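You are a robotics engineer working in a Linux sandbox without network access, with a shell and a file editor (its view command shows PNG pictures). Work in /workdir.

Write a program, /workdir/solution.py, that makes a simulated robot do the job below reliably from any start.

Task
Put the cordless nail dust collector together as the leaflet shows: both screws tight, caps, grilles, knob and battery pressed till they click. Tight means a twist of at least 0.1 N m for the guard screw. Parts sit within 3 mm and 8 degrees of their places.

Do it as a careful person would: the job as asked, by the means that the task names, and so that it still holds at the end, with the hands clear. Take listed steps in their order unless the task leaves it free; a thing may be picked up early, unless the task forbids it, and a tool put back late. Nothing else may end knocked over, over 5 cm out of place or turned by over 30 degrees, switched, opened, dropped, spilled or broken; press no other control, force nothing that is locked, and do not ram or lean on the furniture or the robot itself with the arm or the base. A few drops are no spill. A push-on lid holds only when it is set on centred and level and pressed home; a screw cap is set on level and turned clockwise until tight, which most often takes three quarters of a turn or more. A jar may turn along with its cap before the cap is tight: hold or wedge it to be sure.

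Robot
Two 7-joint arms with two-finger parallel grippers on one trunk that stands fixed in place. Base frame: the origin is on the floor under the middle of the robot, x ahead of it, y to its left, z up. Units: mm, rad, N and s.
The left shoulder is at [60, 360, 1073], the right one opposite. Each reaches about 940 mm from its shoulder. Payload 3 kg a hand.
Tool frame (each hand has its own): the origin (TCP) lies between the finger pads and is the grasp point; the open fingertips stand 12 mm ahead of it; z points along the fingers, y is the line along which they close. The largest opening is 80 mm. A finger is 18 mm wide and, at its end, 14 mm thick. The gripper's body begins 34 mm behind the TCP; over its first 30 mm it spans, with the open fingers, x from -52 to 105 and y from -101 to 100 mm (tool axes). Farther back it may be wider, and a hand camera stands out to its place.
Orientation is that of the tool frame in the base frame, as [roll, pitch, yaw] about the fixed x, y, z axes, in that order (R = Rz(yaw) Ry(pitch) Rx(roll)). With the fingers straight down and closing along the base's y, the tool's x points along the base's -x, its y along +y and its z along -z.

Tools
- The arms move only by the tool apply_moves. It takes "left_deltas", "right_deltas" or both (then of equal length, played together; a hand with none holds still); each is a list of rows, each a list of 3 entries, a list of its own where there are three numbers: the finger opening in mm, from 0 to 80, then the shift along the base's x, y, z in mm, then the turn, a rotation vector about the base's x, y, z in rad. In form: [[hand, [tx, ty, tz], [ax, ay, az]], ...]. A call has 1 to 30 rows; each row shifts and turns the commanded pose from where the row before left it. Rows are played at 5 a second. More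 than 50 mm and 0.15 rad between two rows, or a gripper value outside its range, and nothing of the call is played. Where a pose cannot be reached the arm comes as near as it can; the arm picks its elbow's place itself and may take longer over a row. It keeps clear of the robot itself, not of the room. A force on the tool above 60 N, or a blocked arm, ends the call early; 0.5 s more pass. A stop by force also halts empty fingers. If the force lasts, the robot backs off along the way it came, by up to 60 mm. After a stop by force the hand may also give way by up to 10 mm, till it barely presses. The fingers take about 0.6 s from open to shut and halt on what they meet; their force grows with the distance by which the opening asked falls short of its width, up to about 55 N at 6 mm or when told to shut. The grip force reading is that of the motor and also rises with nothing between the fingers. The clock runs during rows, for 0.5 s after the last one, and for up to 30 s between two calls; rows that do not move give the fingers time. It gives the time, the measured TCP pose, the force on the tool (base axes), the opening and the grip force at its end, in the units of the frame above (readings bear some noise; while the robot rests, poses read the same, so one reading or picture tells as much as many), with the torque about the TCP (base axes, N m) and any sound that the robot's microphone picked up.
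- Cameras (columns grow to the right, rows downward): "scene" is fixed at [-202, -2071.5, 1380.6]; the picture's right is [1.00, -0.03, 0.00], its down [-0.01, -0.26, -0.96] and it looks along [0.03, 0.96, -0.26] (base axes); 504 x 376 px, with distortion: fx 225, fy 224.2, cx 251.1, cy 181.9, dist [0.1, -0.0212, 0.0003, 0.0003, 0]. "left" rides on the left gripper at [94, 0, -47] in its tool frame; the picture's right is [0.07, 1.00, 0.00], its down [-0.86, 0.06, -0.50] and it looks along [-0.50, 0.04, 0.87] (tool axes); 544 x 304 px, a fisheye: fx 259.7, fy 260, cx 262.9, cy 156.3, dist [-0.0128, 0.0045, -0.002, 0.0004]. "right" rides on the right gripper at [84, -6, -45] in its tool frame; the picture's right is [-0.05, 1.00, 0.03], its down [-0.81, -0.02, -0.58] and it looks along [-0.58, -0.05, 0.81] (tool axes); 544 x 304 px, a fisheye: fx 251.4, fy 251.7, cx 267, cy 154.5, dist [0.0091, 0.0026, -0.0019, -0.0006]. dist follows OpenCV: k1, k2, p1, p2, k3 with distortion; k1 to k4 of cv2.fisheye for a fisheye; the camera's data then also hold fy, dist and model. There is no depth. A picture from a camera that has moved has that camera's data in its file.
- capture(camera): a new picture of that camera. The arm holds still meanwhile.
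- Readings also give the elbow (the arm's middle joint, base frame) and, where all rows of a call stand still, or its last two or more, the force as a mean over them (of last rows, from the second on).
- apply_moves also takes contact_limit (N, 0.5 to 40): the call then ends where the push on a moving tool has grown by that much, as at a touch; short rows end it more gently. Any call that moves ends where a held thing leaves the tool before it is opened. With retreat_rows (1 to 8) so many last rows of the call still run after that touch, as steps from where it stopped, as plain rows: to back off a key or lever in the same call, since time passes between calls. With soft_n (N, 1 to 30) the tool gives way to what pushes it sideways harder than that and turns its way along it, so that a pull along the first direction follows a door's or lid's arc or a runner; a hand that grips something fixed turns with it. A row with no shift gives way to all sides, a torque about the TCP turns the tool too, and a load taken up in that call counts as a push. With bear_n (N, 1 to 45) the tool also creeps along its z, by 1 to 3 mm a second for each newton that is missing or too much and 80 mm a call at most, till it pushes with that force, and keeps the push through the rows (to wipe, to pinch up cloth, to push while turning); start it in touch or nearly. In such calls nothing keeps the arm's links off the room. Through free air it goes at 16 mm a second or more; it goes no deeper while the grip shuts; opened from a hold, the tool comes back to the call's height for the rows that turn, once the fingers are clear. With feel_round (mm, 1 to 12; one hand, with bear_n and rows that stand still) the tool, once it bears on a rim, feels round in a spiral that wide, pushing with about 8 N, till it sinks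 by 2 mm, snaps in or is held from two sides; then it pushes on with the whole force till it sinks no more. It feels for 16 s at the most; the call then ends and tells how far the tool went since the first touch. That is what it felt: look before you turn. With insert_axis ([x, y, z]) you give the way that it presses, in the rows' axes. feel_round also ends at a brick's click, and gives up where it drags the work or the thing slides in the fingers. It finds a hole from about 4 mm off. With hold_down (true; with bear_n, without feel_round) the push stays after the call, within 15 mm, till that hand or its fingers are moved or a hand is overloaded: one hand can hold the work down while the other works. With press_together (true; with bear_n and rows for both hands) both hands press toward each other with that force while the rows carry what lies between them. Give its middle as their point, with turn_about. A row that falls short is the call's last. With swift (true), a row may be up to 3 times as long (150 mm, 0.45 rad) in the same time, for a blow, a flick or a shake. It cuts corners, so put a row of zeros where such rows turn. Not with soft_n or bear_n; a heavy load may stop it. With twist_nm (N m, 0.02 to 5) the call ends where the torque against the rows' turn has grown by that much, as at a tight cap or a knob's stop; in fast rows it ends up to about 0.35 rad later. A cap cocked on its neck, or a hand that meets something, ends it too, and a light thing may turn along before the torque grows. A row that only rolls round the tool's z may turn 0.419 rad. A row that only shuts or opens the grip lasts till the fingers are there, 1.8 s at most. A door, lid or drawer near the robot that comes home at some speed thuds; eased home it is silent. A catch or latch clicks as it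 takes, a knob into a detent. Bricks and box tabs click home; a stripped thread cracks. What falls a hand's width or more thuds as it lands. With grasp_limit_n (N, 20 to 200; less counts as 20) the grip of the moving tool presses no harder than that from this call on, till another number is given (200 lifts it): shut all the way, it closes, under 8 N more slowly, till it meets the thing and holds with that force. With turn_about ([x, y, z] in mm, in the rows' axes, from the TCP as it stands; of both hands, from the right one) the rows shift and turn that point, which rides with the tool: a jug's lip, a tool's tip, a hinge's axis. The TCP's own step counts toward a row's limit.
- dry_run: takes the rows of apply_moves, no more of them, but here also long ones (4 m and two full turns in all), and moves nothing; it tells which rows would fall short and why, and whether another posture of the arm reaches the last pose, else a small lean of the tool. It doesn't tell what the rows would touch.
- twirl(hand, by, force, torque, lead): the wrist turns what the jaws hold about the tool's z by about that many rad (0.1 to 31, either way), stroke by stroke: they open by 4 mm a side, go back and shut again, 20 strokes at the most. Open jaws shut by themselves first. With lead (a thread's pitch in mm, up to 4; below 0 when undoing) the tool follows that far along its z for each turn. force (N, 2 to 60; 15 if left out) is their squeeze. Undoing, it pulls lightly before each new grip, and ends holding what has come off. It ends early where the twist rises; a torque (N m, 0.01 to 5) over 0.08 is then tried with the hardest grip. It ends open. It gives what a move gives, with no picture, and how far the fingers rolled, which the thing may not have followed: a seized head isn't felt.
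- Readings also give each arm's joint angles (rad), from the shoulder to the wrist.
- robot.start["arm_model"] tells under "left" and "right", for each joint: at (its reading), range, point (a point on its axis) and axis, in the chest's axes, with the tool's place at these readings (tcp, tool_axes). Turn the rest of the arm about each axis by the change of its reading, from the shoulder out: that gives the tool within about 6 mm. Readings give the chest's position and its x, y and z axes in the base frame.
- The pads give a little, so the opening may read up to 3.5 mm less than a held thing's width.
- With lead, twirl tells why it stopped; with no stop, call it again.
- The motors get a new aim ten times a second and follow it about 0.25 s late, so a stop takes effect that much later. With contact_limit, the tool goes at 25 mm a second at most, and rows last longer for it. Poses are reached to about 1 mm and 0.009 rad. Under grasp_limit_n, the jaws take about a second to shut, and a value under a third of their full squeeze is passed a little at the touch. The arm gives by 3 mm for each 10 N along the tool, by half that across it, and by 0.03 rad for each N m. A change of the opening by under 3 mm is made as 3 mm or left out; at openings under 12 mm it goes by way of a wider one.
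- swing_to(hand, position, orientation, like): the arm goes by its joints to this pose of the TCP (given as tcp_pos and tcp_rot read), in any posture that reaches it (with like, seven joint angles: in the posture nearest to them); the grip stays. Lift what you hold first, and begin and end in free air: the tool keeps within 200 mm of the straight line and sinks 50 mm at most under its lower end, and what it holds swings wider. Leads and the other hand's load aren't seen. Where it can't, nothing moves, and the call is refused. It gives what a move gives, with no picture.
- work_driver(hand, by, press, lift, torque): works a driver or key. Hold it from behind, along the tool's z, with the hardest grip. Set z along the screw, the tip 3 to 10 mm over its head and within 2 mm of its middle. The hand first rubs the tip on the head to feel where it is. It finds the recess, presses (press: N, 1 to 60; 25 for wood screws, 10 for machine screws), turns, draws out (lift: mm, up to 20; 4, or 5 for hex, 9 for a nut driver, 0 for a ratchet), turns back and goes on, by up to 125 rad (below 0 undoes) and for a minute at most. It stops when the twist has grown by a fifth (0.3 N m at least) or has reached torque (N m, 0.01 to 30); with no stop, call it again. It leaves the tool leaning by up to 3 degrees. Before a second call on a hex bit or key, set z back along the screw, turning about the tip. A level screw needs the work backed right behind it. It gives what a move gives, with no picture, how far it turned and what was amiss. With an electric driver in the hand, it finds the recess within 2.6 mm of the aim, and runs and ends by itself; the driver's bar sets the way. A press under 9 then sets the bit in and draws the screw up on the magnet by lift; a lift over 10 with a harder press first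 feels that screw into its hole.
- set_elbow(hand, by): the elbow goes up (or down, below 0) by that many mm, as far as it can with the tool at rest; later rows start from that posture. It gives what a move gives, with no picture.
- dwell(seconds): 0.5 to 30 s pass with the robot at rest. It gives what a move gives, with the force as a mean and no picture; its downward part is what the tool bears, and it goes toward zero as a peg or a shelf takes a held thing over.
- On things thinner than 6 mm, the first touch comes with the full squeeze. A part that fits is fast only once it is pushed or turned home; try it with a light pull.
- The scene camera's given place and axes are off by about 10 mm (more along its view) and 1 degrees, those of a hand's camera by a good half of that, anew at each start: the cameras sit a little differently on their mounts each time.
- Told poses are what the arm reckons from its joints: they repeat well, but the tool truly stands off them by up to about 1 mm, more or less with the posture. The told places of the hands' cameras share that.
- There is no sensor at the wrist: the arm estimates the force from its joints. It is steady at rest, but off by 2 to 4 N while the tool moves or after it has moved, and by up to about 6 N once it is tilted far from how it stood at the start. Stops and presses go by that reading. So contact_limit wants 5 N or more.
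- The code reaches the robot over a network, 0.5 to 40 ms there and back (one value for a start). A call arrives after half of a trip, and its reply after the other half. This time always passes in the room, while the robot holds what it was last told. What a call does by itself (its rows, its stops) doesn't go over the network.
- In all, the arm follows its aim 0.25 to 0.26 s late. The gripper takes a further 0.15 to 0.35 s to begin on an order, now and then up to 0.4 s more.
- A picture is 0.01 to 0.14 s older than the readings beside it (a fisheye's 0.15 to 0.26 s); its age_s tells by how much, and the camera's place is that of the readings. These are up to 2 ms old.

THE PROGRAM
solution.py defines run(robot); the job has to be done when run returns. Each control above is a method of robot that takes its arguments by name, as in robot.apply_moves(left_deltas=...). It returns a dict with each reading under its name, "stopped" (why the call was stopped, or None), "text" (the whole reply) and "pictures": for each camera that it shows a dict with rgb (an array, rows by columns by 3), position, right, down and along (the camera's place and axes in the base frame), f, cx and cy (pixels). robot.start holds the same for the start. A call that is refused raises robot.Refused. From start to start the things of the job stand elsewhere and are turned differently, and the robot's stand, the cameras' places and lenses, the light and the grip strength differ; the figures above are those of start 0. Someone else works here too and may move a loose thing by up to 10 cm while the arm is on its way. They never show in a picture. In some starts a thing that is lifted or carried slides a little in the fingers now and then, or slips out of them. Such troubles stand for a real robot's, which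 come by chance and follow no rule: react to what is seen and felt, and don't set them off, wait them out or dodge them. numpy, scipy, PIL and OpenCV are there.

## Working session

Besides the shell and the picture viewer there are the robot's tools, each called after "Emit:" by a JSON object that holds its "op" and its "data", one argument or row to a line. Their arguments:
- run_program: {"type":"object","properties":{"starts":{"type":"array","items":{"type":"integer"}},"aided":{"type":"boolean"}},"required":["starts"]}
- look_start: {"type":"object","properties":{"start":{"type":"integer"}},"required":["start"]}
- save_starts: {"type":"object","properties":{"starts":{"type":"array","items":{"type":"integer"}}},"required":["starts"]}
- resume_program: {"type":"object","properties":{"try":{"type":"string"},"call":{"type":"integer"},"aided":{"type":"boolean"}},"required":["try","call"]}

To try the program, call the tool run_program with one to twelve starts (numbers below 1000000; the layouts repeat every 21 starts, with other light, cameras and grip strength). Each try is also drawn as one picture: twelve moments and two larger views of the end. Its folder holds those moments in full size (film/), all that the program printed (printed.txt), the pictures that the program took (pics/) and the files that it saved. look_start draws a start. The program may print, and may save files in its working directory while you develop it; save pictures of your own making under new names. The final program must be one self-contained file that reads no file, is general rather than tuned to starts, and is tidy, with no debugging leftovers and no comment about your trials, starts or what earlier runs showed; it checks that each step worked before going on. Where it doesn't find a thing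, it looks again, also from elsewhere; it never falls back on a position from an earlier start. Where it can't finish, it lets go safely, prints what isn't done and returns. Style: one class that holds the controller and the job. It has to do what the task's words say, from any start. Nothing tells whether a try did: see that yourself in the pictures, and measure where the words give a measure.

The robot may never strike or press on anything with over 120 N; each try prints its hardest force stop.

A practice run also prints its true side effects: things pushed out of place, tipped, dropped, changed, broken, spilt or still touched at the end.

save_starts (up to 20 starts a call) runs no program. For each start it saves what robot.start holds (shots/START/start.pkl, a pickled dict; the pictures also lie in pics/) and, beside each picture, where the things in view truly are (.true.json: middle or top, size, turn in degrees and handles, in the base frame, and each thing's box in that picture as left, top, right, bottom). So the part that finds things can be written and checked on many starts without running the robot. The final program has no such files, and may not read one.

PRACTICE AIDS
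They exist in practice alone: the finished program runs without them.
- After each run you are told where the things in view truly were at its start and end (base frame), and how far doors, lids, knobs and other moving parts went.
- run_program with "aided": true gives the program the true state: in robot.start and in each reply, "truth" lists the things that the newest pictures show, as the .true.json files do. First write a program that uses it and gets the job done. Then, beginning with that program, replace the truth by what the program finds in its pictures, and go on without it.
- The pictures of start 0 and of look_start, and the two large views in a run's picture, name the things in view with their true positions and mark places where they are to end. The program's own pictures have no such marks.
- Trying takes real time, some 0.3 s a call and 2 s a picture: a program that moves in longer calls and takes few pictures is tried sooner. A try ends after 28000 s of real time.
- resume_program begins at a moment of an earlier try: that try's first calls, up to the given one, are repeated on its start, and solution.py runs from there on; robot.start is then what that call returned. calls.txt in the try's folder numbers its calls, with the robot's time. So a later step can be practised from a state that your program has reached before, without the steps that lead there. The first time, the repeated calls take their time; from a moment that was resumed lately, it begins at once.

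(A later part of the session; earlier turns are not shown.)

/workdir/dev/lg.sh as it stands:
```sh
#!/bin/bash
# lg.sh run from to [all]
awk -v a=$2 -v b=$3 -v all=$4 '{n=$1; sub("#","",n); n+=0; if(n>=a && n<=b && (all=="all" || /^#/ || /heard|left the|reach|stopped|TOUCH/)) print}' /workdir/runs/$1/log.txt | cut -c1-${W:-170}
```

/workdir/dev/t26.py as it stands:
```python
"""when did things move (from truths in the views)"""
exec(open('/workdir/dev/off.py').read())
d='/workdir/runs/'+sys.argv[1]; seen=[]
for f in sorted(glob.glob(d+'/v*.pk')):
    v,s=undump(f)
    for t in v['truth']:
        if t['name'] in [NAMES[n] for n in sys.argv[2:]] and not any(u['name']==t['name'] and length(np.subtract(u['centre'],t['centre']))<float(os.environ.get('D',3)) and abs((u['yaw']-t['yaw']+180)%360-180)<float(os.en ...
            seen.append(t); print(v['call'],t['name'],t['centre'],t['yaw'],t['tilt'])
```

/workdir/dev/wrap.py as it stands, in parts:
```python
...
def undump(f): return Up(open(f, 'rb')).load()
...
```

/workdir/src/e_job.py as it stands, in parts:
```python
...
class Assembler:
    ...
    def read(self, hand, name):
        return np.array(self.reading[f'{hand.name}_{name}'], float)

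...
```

```bash
cd /workdir && W=190 dev/lg.sh 037_start6 0 57 | head -50; W=190 dev/lg.sh 037_start6 536 549 all
```

```text
#3 overview 0.86 [ 712.6 -132.1  781.1]
#15 calibrated right housing@[ 715. -130.  767.] err[ 0.9 -0.3 -0.1] t0/0
  18 r n8 t35/34 [ 651.  -218.9  794.5] F [ 2. -1.  2.] M0.08 w0.0/50 conta=6 TOUCH6
#18 felt right housing@[ 715. -130.  767.] err[ 0.9 -0.3 -0. ] t0/0
#31 calibrated left housing@[ 713.6 -130.6  765.4] t0
  34 l n8 t75/78 [654.3 -39.1 793.9] F [ 2.  2. -0.] M-0.02 w0.0/50 conta=6 TOUCH6
#34 felt left housing@[ 713.6 -130.5  766.3] t0
#34 leaflet [194.5  98.6 -50.1]
#34 find driver 0.66 0.26 driver@[ 587. -415.  753.] err[ 0.2  1.7 -2.5] t88/0
#34 find rest 0.91 0.46 rest@[564. 182. 756.] err[ 1.1  0.7 -0.7] t3/0
#34 find fan 0.76 0.73 fan@[562.   3. 749.] err[0.7 0.1 0.1] t1/0
#34 find fan 0.73 fan@[718. 307. 750.] err[1.2 0.4 1.2] t1/0
#34 find battery 0.78 battery@[ 786. -564.  749.] err[ 0.3  0.5 -1.1] t89/90
#34 find filter 0.81 0.85 filter@[ 788. -422.  750.] err[1.  0.2 0.1] t0/0
#34 find filter 0.85 0.25 filter@[ 809. -309.  750.] err[0.7 0.9 0.3] t0/0
#34 find guard 0.77 0 guard@[799. 142. 753.] err[ 1.5 -0.2  0.6] t1/0
#34 find grille 0.75 0.81 grille@[ 698. -564.  745.] err[ 0.3 -0.3 -1. ] t1/0
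#34 find grille 0.81 0.32 grille@[ 818. -500.  745.] err[ 0.7  0.7 -0.9] t1/0
#34 find cap 0.87 0.84 cap@[ 578. -185.  744.] err[ 0.9 -0.6 -1.1] t0/0
#34 find cap 0.84 cap@[ 831. -102.  745.] err[ 0.7 -0.4 -0.1] t0/0
#34 find knob 0.79 0.43 0.26 0.25 knob@[ 721. -316.  748.] err[1.  0.3 0.1] t0/0
#40 inspect 0.77 screw@[871. -45. 744.] err[1.  1.  0.5] t74/74
#44 inspect 0.68 screw@[ 743. -514.  744.] err[ 0.3 -0.4  0.5] t74/74
#44 ===== draw the board nearer
#44 draw 90 [53.8 55.2 54.3 54.4 25. ]
#57 housing 5 0.85 [ 0.7 -0.3 -0.5  0.  -0.   0.3] housing@[ 632. -128.  767.] err[ 0.2 -0.5 -0.5] t0/0
#57 slid -83.37
#57 ===== make room
#57 hemmed? filter 0.01 0.01
#57 hemmed? knob 0.00 0.00
#57 hemmed? screw 3.95 3.95
#57 ===== fit fan 1
#57 plan fan 0.02 right 1 direct <[478.   4. 762.] [-0.  0.] 85> <[ 636. -170.  774.] [-0. -0.] 129>
#57 plan fan 0.48 left 3 direct <[633. 310. 763.] [-9. -3.] -71> <[ 636. -169.  775.] [-7. -8.] -41>
  536 l n3 t1159/1391 [750.9 154.8 790.4] F [ 3.  2. -2.] M-0.05 w41.9/0 
  537 l n16 t1163/1393 [495.5 184.7 794.9] F [ 1.  1. -1.] M-0.03 w0.0/51 
  538 l n9 t1165/1395 [495.8 184.6 755.2] F [ 2.  1. -2.] M-0.05 w0.0/51 conta=8 
  539 r n12 t1169/1397 [ 556.4 -331.7  795.3] F [ 0. -2.  3.] M0.06 w0.0/49 
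  540 r n9 t1171/1398 [ 556.1 -331.8  755.8] F [ 1. -2.  3.] M-0.01 w0.0/49 conta=8 
  541 l n23 t1173/1402 [504.2 184.4 754.8] F [-1.  1.  1.] M-0.03 w0.0/50 conta=30 TOUCH5
  542 l n1 t1174/1403 [500.  184.1 754.9] F [ 2.  0. -2.] M-0.03 w0.0/50 
  543 l n4 t1175/1404 [499.2 184.2 804.1] F [ 3.  0. -2.] M-0.05 w0.0/50 
  544 l n14 t1178/1406 [ 498.8  469.8 1079.7] F [ 1.  1. -2.] M0.01 w0.0/50 
  545 r n10 t1181/1407 [ 528.5 -197.3  942.8] F [-0. -0.  2.] M0.01 w79.5/0 
  547 r n7 t1183/1409 [ 530.8 -107.   942.3] F [ 0. -1.  1.] M0.03 w79.5/0 
#548 housing 5 0.78 [ 0.4 -0.  -0.7  0.1 -0.   0. ] housing@[ 630. -130.  766.] err[ 0.5 -0.  -0.7] t0/0
#548 slid 0.00
#548 SETBACK the board does not slide
  549 r n14 t1187/1413 [ 529.1 -486.3  937.1] F [ 2. -1.  3.] M-0.03 w79.5/0 
```

```bash
cd /workdir && for d in runs/03*; do if grep -q "left the tool" $d/log.txt 2>/dev/null; then echo "== $d picks: $(grep -c '^#.* pick ' $d/log.txt)"; grep -B4 "left the tool" $d/log.txt | grep -v "^#.*SETBACK" | cut -c1-200 | sed 's/F \[[^]]*\] M[-0-9.]* //'; fi; done; for d in runs/03*; do echo -n "$d:$(grep -c '^#.* pick ' $d/log.txt) "; done
```

```text
== runs/036_start18 picks: 10
#320 pick driver right <[ 584. -267.  748.] [-38.   3.] 85> 0.52 74 [-0.2  0.4  0.1] driver@[ 579. -332.  743.] err[-0.1  3.9 -0.3] t88/0
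  321 r n7 t646/821 [ 584.6 -266.5  747.3] w40.8/0 conta=8 
  322 r n2 t647/823 [ 584.7 -266.2  747.4] w33.2/38 grasp=200 
  323 r n3 t648/824 [ 584.  -266.4  771.4] w33.2/37 
  324 r n22 t650/826 [ 591.6 -253.   973.8] w0.0/24 heard: thud|stopped in row 7 (right hand): the held thing left the tool; the commanded pose is now the measured one
== runs/036_start4 picks: 13
#485 pick grille right <[ 567. -555.  757.] [0. 0.] 108> 0.73 266 [-0.3 -0.8 -0.3] grille@[ 567. -555.  745.] err[-0.3 -0.3  0.3] t0/0
  486 r n7 t840/1155 [ 566.9 -555.3  756.6] w64.0/0 conta=8 
  487 r n2 t842/1158 [ 566.9 -555.2  756.6] w55.4/46 grasp=200 
  488 r n3 t843/1159 [ 566.8 -555.3  780.3] w55.4/46 
  489 r n23 t846/1162 [ 587.4 -461.1  836.7] w0.0/31 stopped in row 8 (right hand): the held thing left the tool; the commanded pose is now the measured one
== runs/037_start4 picks: 21
#332 pick driver right <[ 524. -341.  758.] [-38.   1.] 88> 0.61 75 [-0.2  1.7  0.2] driver@[ 521. -412.  753.] err[ 0.3  3.6 -1.7] t88/0
  333 r n7 t635/887 [ 523.4 -340.2  758.5] w40.9/0 conta=8 
  334 r n2 t636/889 [ 523.5 -340.2  758.2] w32.7/47 grasp=200 
  335 r n3 t638/890 [ 523.8 -340.8  781.4] w32.7/46 
  336 r n19 t639/892 [ 527.3 -337.9  830.3] w0.0/29 stopped in row 3 (right hand): the held thing left the tool; the commanded pose is now the measured one
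--
#533 pick grille right <[ 568. -555.  757.] [0. 0.] 109> 0.82 266 [-0.1 -0.5 -0.1] grille@[ 568. -555.  745.] err[-0.1 -0.4  0.2] t0/0
  534 r n7 t935/1295 [ 567.9 -555.4  756.7] w63.7/0 conta=8 
  535 r n2 t936/1300 [ 567.8 -555.5  756.6] w55.4/46 grasp=200 
  536 r n3 t938/1302 [ 567.8 -555.3  780.3] w55.4/46 
  537 r n21 t941/1306 [ 611.6 -354.2  817. ] w0.0/35 stopped in row 11 (right hand): the held thing left the tool; the commanded pose is now the measured one
--
#676 pick knob right <[798. -36. 758.] [  1. -10.] -174> 0.75 43 [ 0.5 -0.3 -0.5] knob@[799. -36. 748.] err[ 0.7 -0.3  0.7] t0/0
  677 r n7 t1173/1590 [797.2 -36.  758.1] w33.7/0 conta=8 
  678 r n2 t1174/1591 [797.2 -36.  758.1] w24.8/46 grasp=200 
  679 r n3 t1176/1593 [797.1 -36.5 781.8] w24.8/46 
  680 r n30 t1179/1598 [764.2 -45.4 820.8] w0.0/36 stopped in row 16 (right hand): the held thing left the tool; the commanded pose is now the measured one
== runs/037_start6 picks: 13
  260 r n7 t545/715 [778.4 -48.3 752.9] w19.1/0 conta=8 
  261 r n2 t546/717 [778.4 -48.3 752.8] w9.2/66 grasp=200 
  262 r n3 t547/719 [777.7 -48.7 776.3] w9.2/66 
  263 r n30 t554/727 [ 615.7 -394.8  803.3] w9.2/67 
  264 r n14 t556/730 [ 571.2 -488.3  802.6] w0.0/50 stopped in row 8 (right hand): the held thing left the tool; the commanded pose is now the measured one
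--
#393 pick driver right <[ 508. -341.  759.] [-38.   3.] 90> 0.45 80 [0.2 0.8 0.2] driver@[ 506. -413.  755.] err[-0.   3.2 -1.3] t88/0
  394 r n7 t823/1044 [ 507.6 -341.2  759.3] w40.9/0 conta=8 
  395 r n2 t824/1046 [ 507.7 -341.1  759.3] w32.3/66 grasp=200 
  396 r n3 t825/1047 [ 507.5 -341.2  783.2] w32.3/66 
  397 r n19 t827/1050 [ 538.7 -269.1  877. ] w0.0/38 stopped in row 6 (right hand): the held thing left the tool; the commanded pose is now the measured one
runs/030_start18:0 runs/030_start4:0 runs/031_start18:1 runs/031_start4:1 runs/032_start18:7 runs/032_start4:6 runs/033_start4:1 runs/034_start4:1 runs/035_start4:1 runs/036_start18:10 runs/036_start4:13 runs/037_start4:21 runs/037_start6:13 
```

```bash
cd /workdir && ls runs/037_start6 | grep -v "^v0\|^ck" ; ls runs/037_start6/film; grep -n "^541\b" runs/037_start6/calls.txt | cut -c1-600; W=190 dev/lg.sh 037_start6 45 53 all | grep -v "^#"; grep -n "conta=30" -A1 runs/037_start6/log.txt | cut -c1-150; python3 dev/t26.py 037_start6 board driver | tail -22
```

```text
calls.txt
film
film.png
log.txt
pics
printed.txt
solution.py
00_0s.png
01_44s.png
02_115s.png
03_169s.png
04_246s.png
05_347s.png
06_439s.png
07_633s.png
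08_868s.png
09_1097s.png
10_1285s.png
11_1445s.png
541:541 1172.8 s apply_moves
  45 r n14 t133/168 [ 499.9 -470.2 1079.7] F [ 1. -1.  0.] M0.00 w79.9/0 
  46 l n15 t136/170 [643.  181.3 794.7] F [2. 2. 0.] M-0.10 w0.0/51 
  47 l n9 t139/172 [642.4 181.3 754.6] F [ 1.  1. -1.] M-0.10 w0.0/50 conta=8 
  48 r n13 t143/174 [ 693.8 -347.3  795.5] F [ 2. -1.  1.] M0.06 w0.0/50 
  49 r n9 t145/176 [ 693.9 -346.8  755.8] F [ 3. -2.  1.] M0.02 w0.0/50 conta=8 
  50 l n25 t151/201 [550.5 183.4 757.4] F [14.  2. -0.] M-0.13 w0.0/50 conta=30 
  51 l n1 t151/203 [550.6 183.2 755.2] F [ 4.  2. -0.] M-0.11 w0.0/50 
  52 l n4 t153/206 [549.3 183.6 804.9] F [ 0.  2. -1.] M-0.07 w0.0/50 
  53 l n14 t156/208 [ 498.5  470.2 1079.4] F [ 1.  2. -0.] M-0.15 w0.0/50 
56:  50 l n25 t151/201 [550.5 183.4 757.4] F [14.  2. -0.] M-0.13 w0.0/50 conta=30 
57-  51 l n1 t151/203 [550.6 183.2 755.2] F [ 4.  2. -0.] M-0.11 w0.0/50 
--
600:  541 l n23 t1173/1402 [504.2 184.4 754.8] F [-1.  1.  1.] M-0.03 w0.0/50 conta=30 TOUCH5
601-  542 l n1 t1174/1403 [500.  184.1 754.9] F [ 2.  0. -2.] M-0.03 w0.0/50 
--
636:  576 l n23 t1264/1488 [504.9 184.  755.1] F [ 2. -1. -2.] M-0.12 w0.0/50 conta=30 TOUCH5
637-  577 l n1 t1265/1489 [500.3 184.7 754.9] F [ 2.  1. -1.] M-0.10 w0.0/50 
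--
670:  609 l n23 t1349/1573 [508.5 184.  754.1] F [ 2.  0. -2.] M-0.03 w0.0/48 conta=30 TOUCH6
671-  610 l n1 t1350/1575 [503.3 183.8 754.6] F [ 2. -0. -1.] M-0.04 w0.0/49 
--
704:  642 l n23 t1435/1659 [512.6 184.6 754.5] F [ 2.  0. -1.] M-0.04 w0.0/49 conta=30 TOUCH6
705-  643 l n1 t1436/1661 [507.4 184.1 754.8] F [ 2. -1. -2.] M-0.04 w0.0/49 
3 dust collector board [709.0, -130.0, 742.0] -91.0 0
3 cross screwdriver [587.0, -417.0, 756.0] -91.0 0
55 dust collector board [626.0, -128.0, 742.0] -91.0 0
78 cross screwdriver [506.0, -416.0, 756.0] -90.0 0
399 cross screwdriver [523.0, -376.0, 756.0] -89.0 0
581 dust collector board [630.0, -128.0, 742.0] -91.0 0
585 cross screwdriver [527.0, -377.0, 756.0] -89.0 0
614 dust collector board [634.0, -128.0, 742.0] -91.0 0
618 cross screwdriver [530.0, -377.0, 756.0] -89.0 0
```

View /workdir/runs/037_start6/film.png

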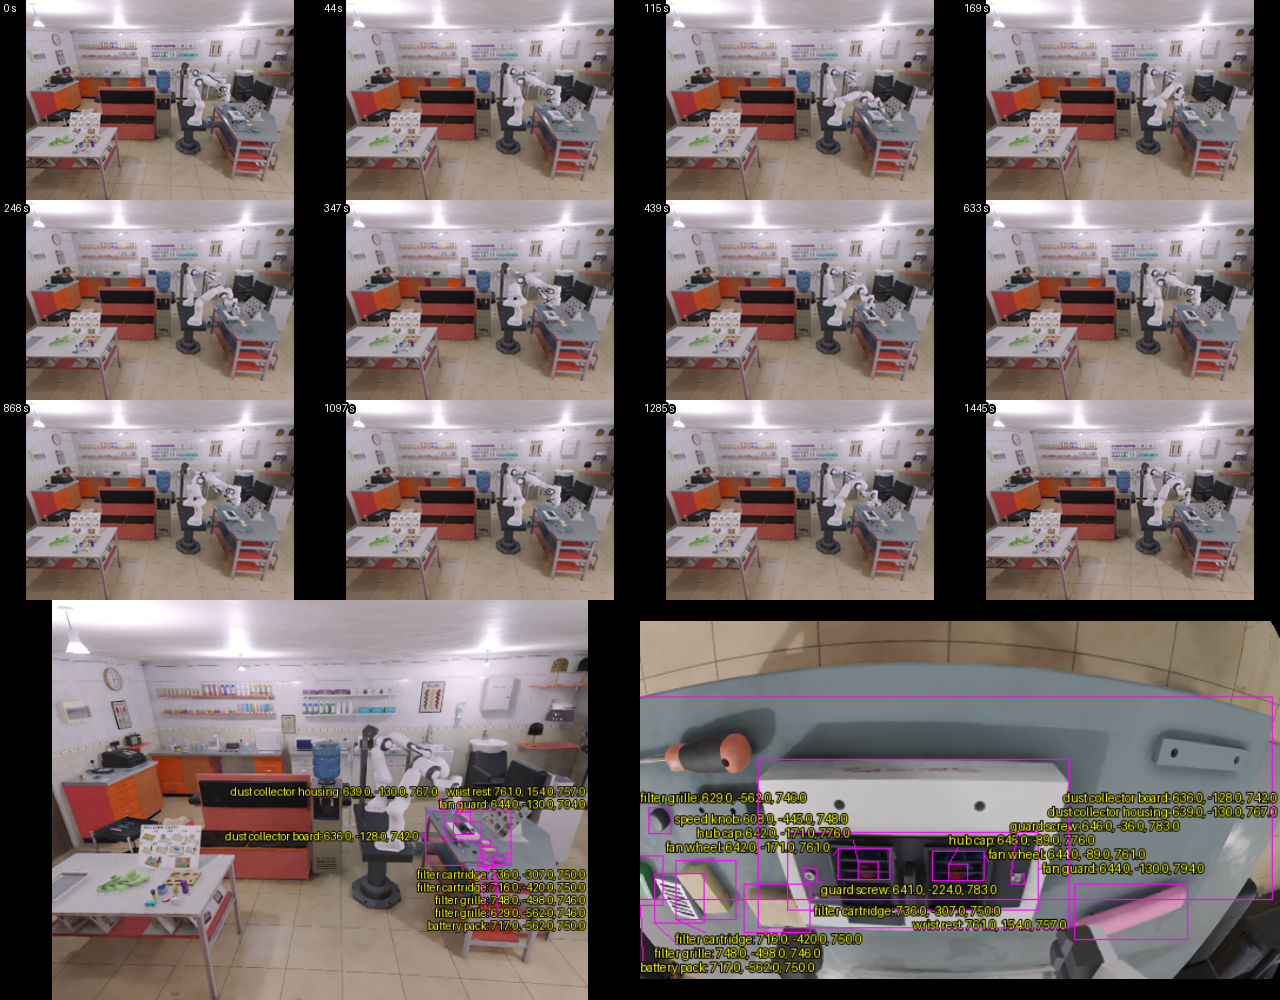

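```bash
cd /workdir && grep -n "conta=30" -A1 runs/037_start4/log.txt runs/03[126]_*/log.txt | cut -c1-170; grep -h "TOUCH" runs/037_start6/log.txt | head -3 | cut -c1-200; python3 - <<'E'
exec(open('/workdir/dev/off.py').read())
s=undump('runs/037_start6/v0546.pk')[1]
print(s['reading']['text'][-300:])
E
```

```text
runs/037_start4/log.txt:55:  49 l n25 t140/226 [571.8 184.1 757.1] F [ 9. -1.  0.] M-0.43 w0.0/31 conta=30 
runs/037_start4/log.txt-56-  50 l n1 t141/229 [572.2 183.6 754.5] F [ 2. -0.  0.] M-0.19 w0.0/31 
--
runs/037_start4/log.txt:908:  779 l n24 t1358/1830 [610.8 182.3 755.7] F [-5. -2. -0.] M-0.24 w0.0/35 conta=30 
runs/037_start4/log.txt-909-  780 l n1 t1359/1831 [607.  182.2 755.7] F [ 0. -1. -2.] M-0.09 w0.0/35 
--
runs/031_start18/log.txt:55:  49 l n20 t143/266 [596.2 266.2 746.6] F [16. -2.  4.] M0.05 w0.0/28 conta=30 
runs/031_start18/log.txt-56-  50 l n1 t144/269 [597.  266.1 744.1] F [ 7. -1.  2.] M0.15 w0.0/28 
--
runs/031_start4/log.txt:55:  49 l n25 t137/270 [571.2 183.8 757.4] F [ 5. -1.  3.] M-0.26 w0.0/31 conta=30 
runs/031_start4/log.txt-56-  50 l n1 t138/272 [572.8 183.2 755. ] F [-0. -1. -2.] M-0.12 w0.0/31 
--
runs/032_start4/log.txt:55:  49 l n25 t143/272 [572.6 183.5 757. ] F [ 9. -2.  0.] M-0.17 w0.0/31 conta=30 
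runs/032_start4/log.txt-56-  50 l n1 t144/275 [572.9 183.6 754.8] F [ 0. -0.  0.] M-0.24 w0.0/31 
--
runs/036_start4/log.txt:55:  49 l n25 t133/232 [571.5 183.6 757.1] F [7. 0. 2.] M-0.14 w0.0/31 conta=30 
runs/036_start4/log.txt-56-  50 l n1 t134/234 [573.  183.6 754.9] F [ 0.  0. -0.] M-0.16 w0.0/30 
  18 r n8 t35/34 [ 651.  -218.9  794.5] F [ 2. -1.  2.] M0.08 w0.0/50 conta=6 TOUCH6
  34 l n8 t75/78 [654.3 -39.1 793.9] F [ 2.  2. -0.] M-0.02 w0.0/50 conta=6 TOUCH6
  110 r n5 t249/306 [ 638.3 -167.5  790. ] F [ 1. -0.  1.] M0.10 w15.5/66 conta=7 TOUCH5
79.5
right_grip_force: 0.1
right_joint angles: [-0.513, 0.051, 0.846, 2.396, -0.065, 0.705, 0.412]
right_elbow: [152.0, -341.0, 1386.1]
right joints allow a turn about the tool's z of: [1.571, -4.712]
chest position: [0.0, -0.1, 1073.0]
chest axes: [[1.0, 0.0, 0.0], [0.0, 1.0, 0.0], [0.0, 0.0, 1.0]]
```

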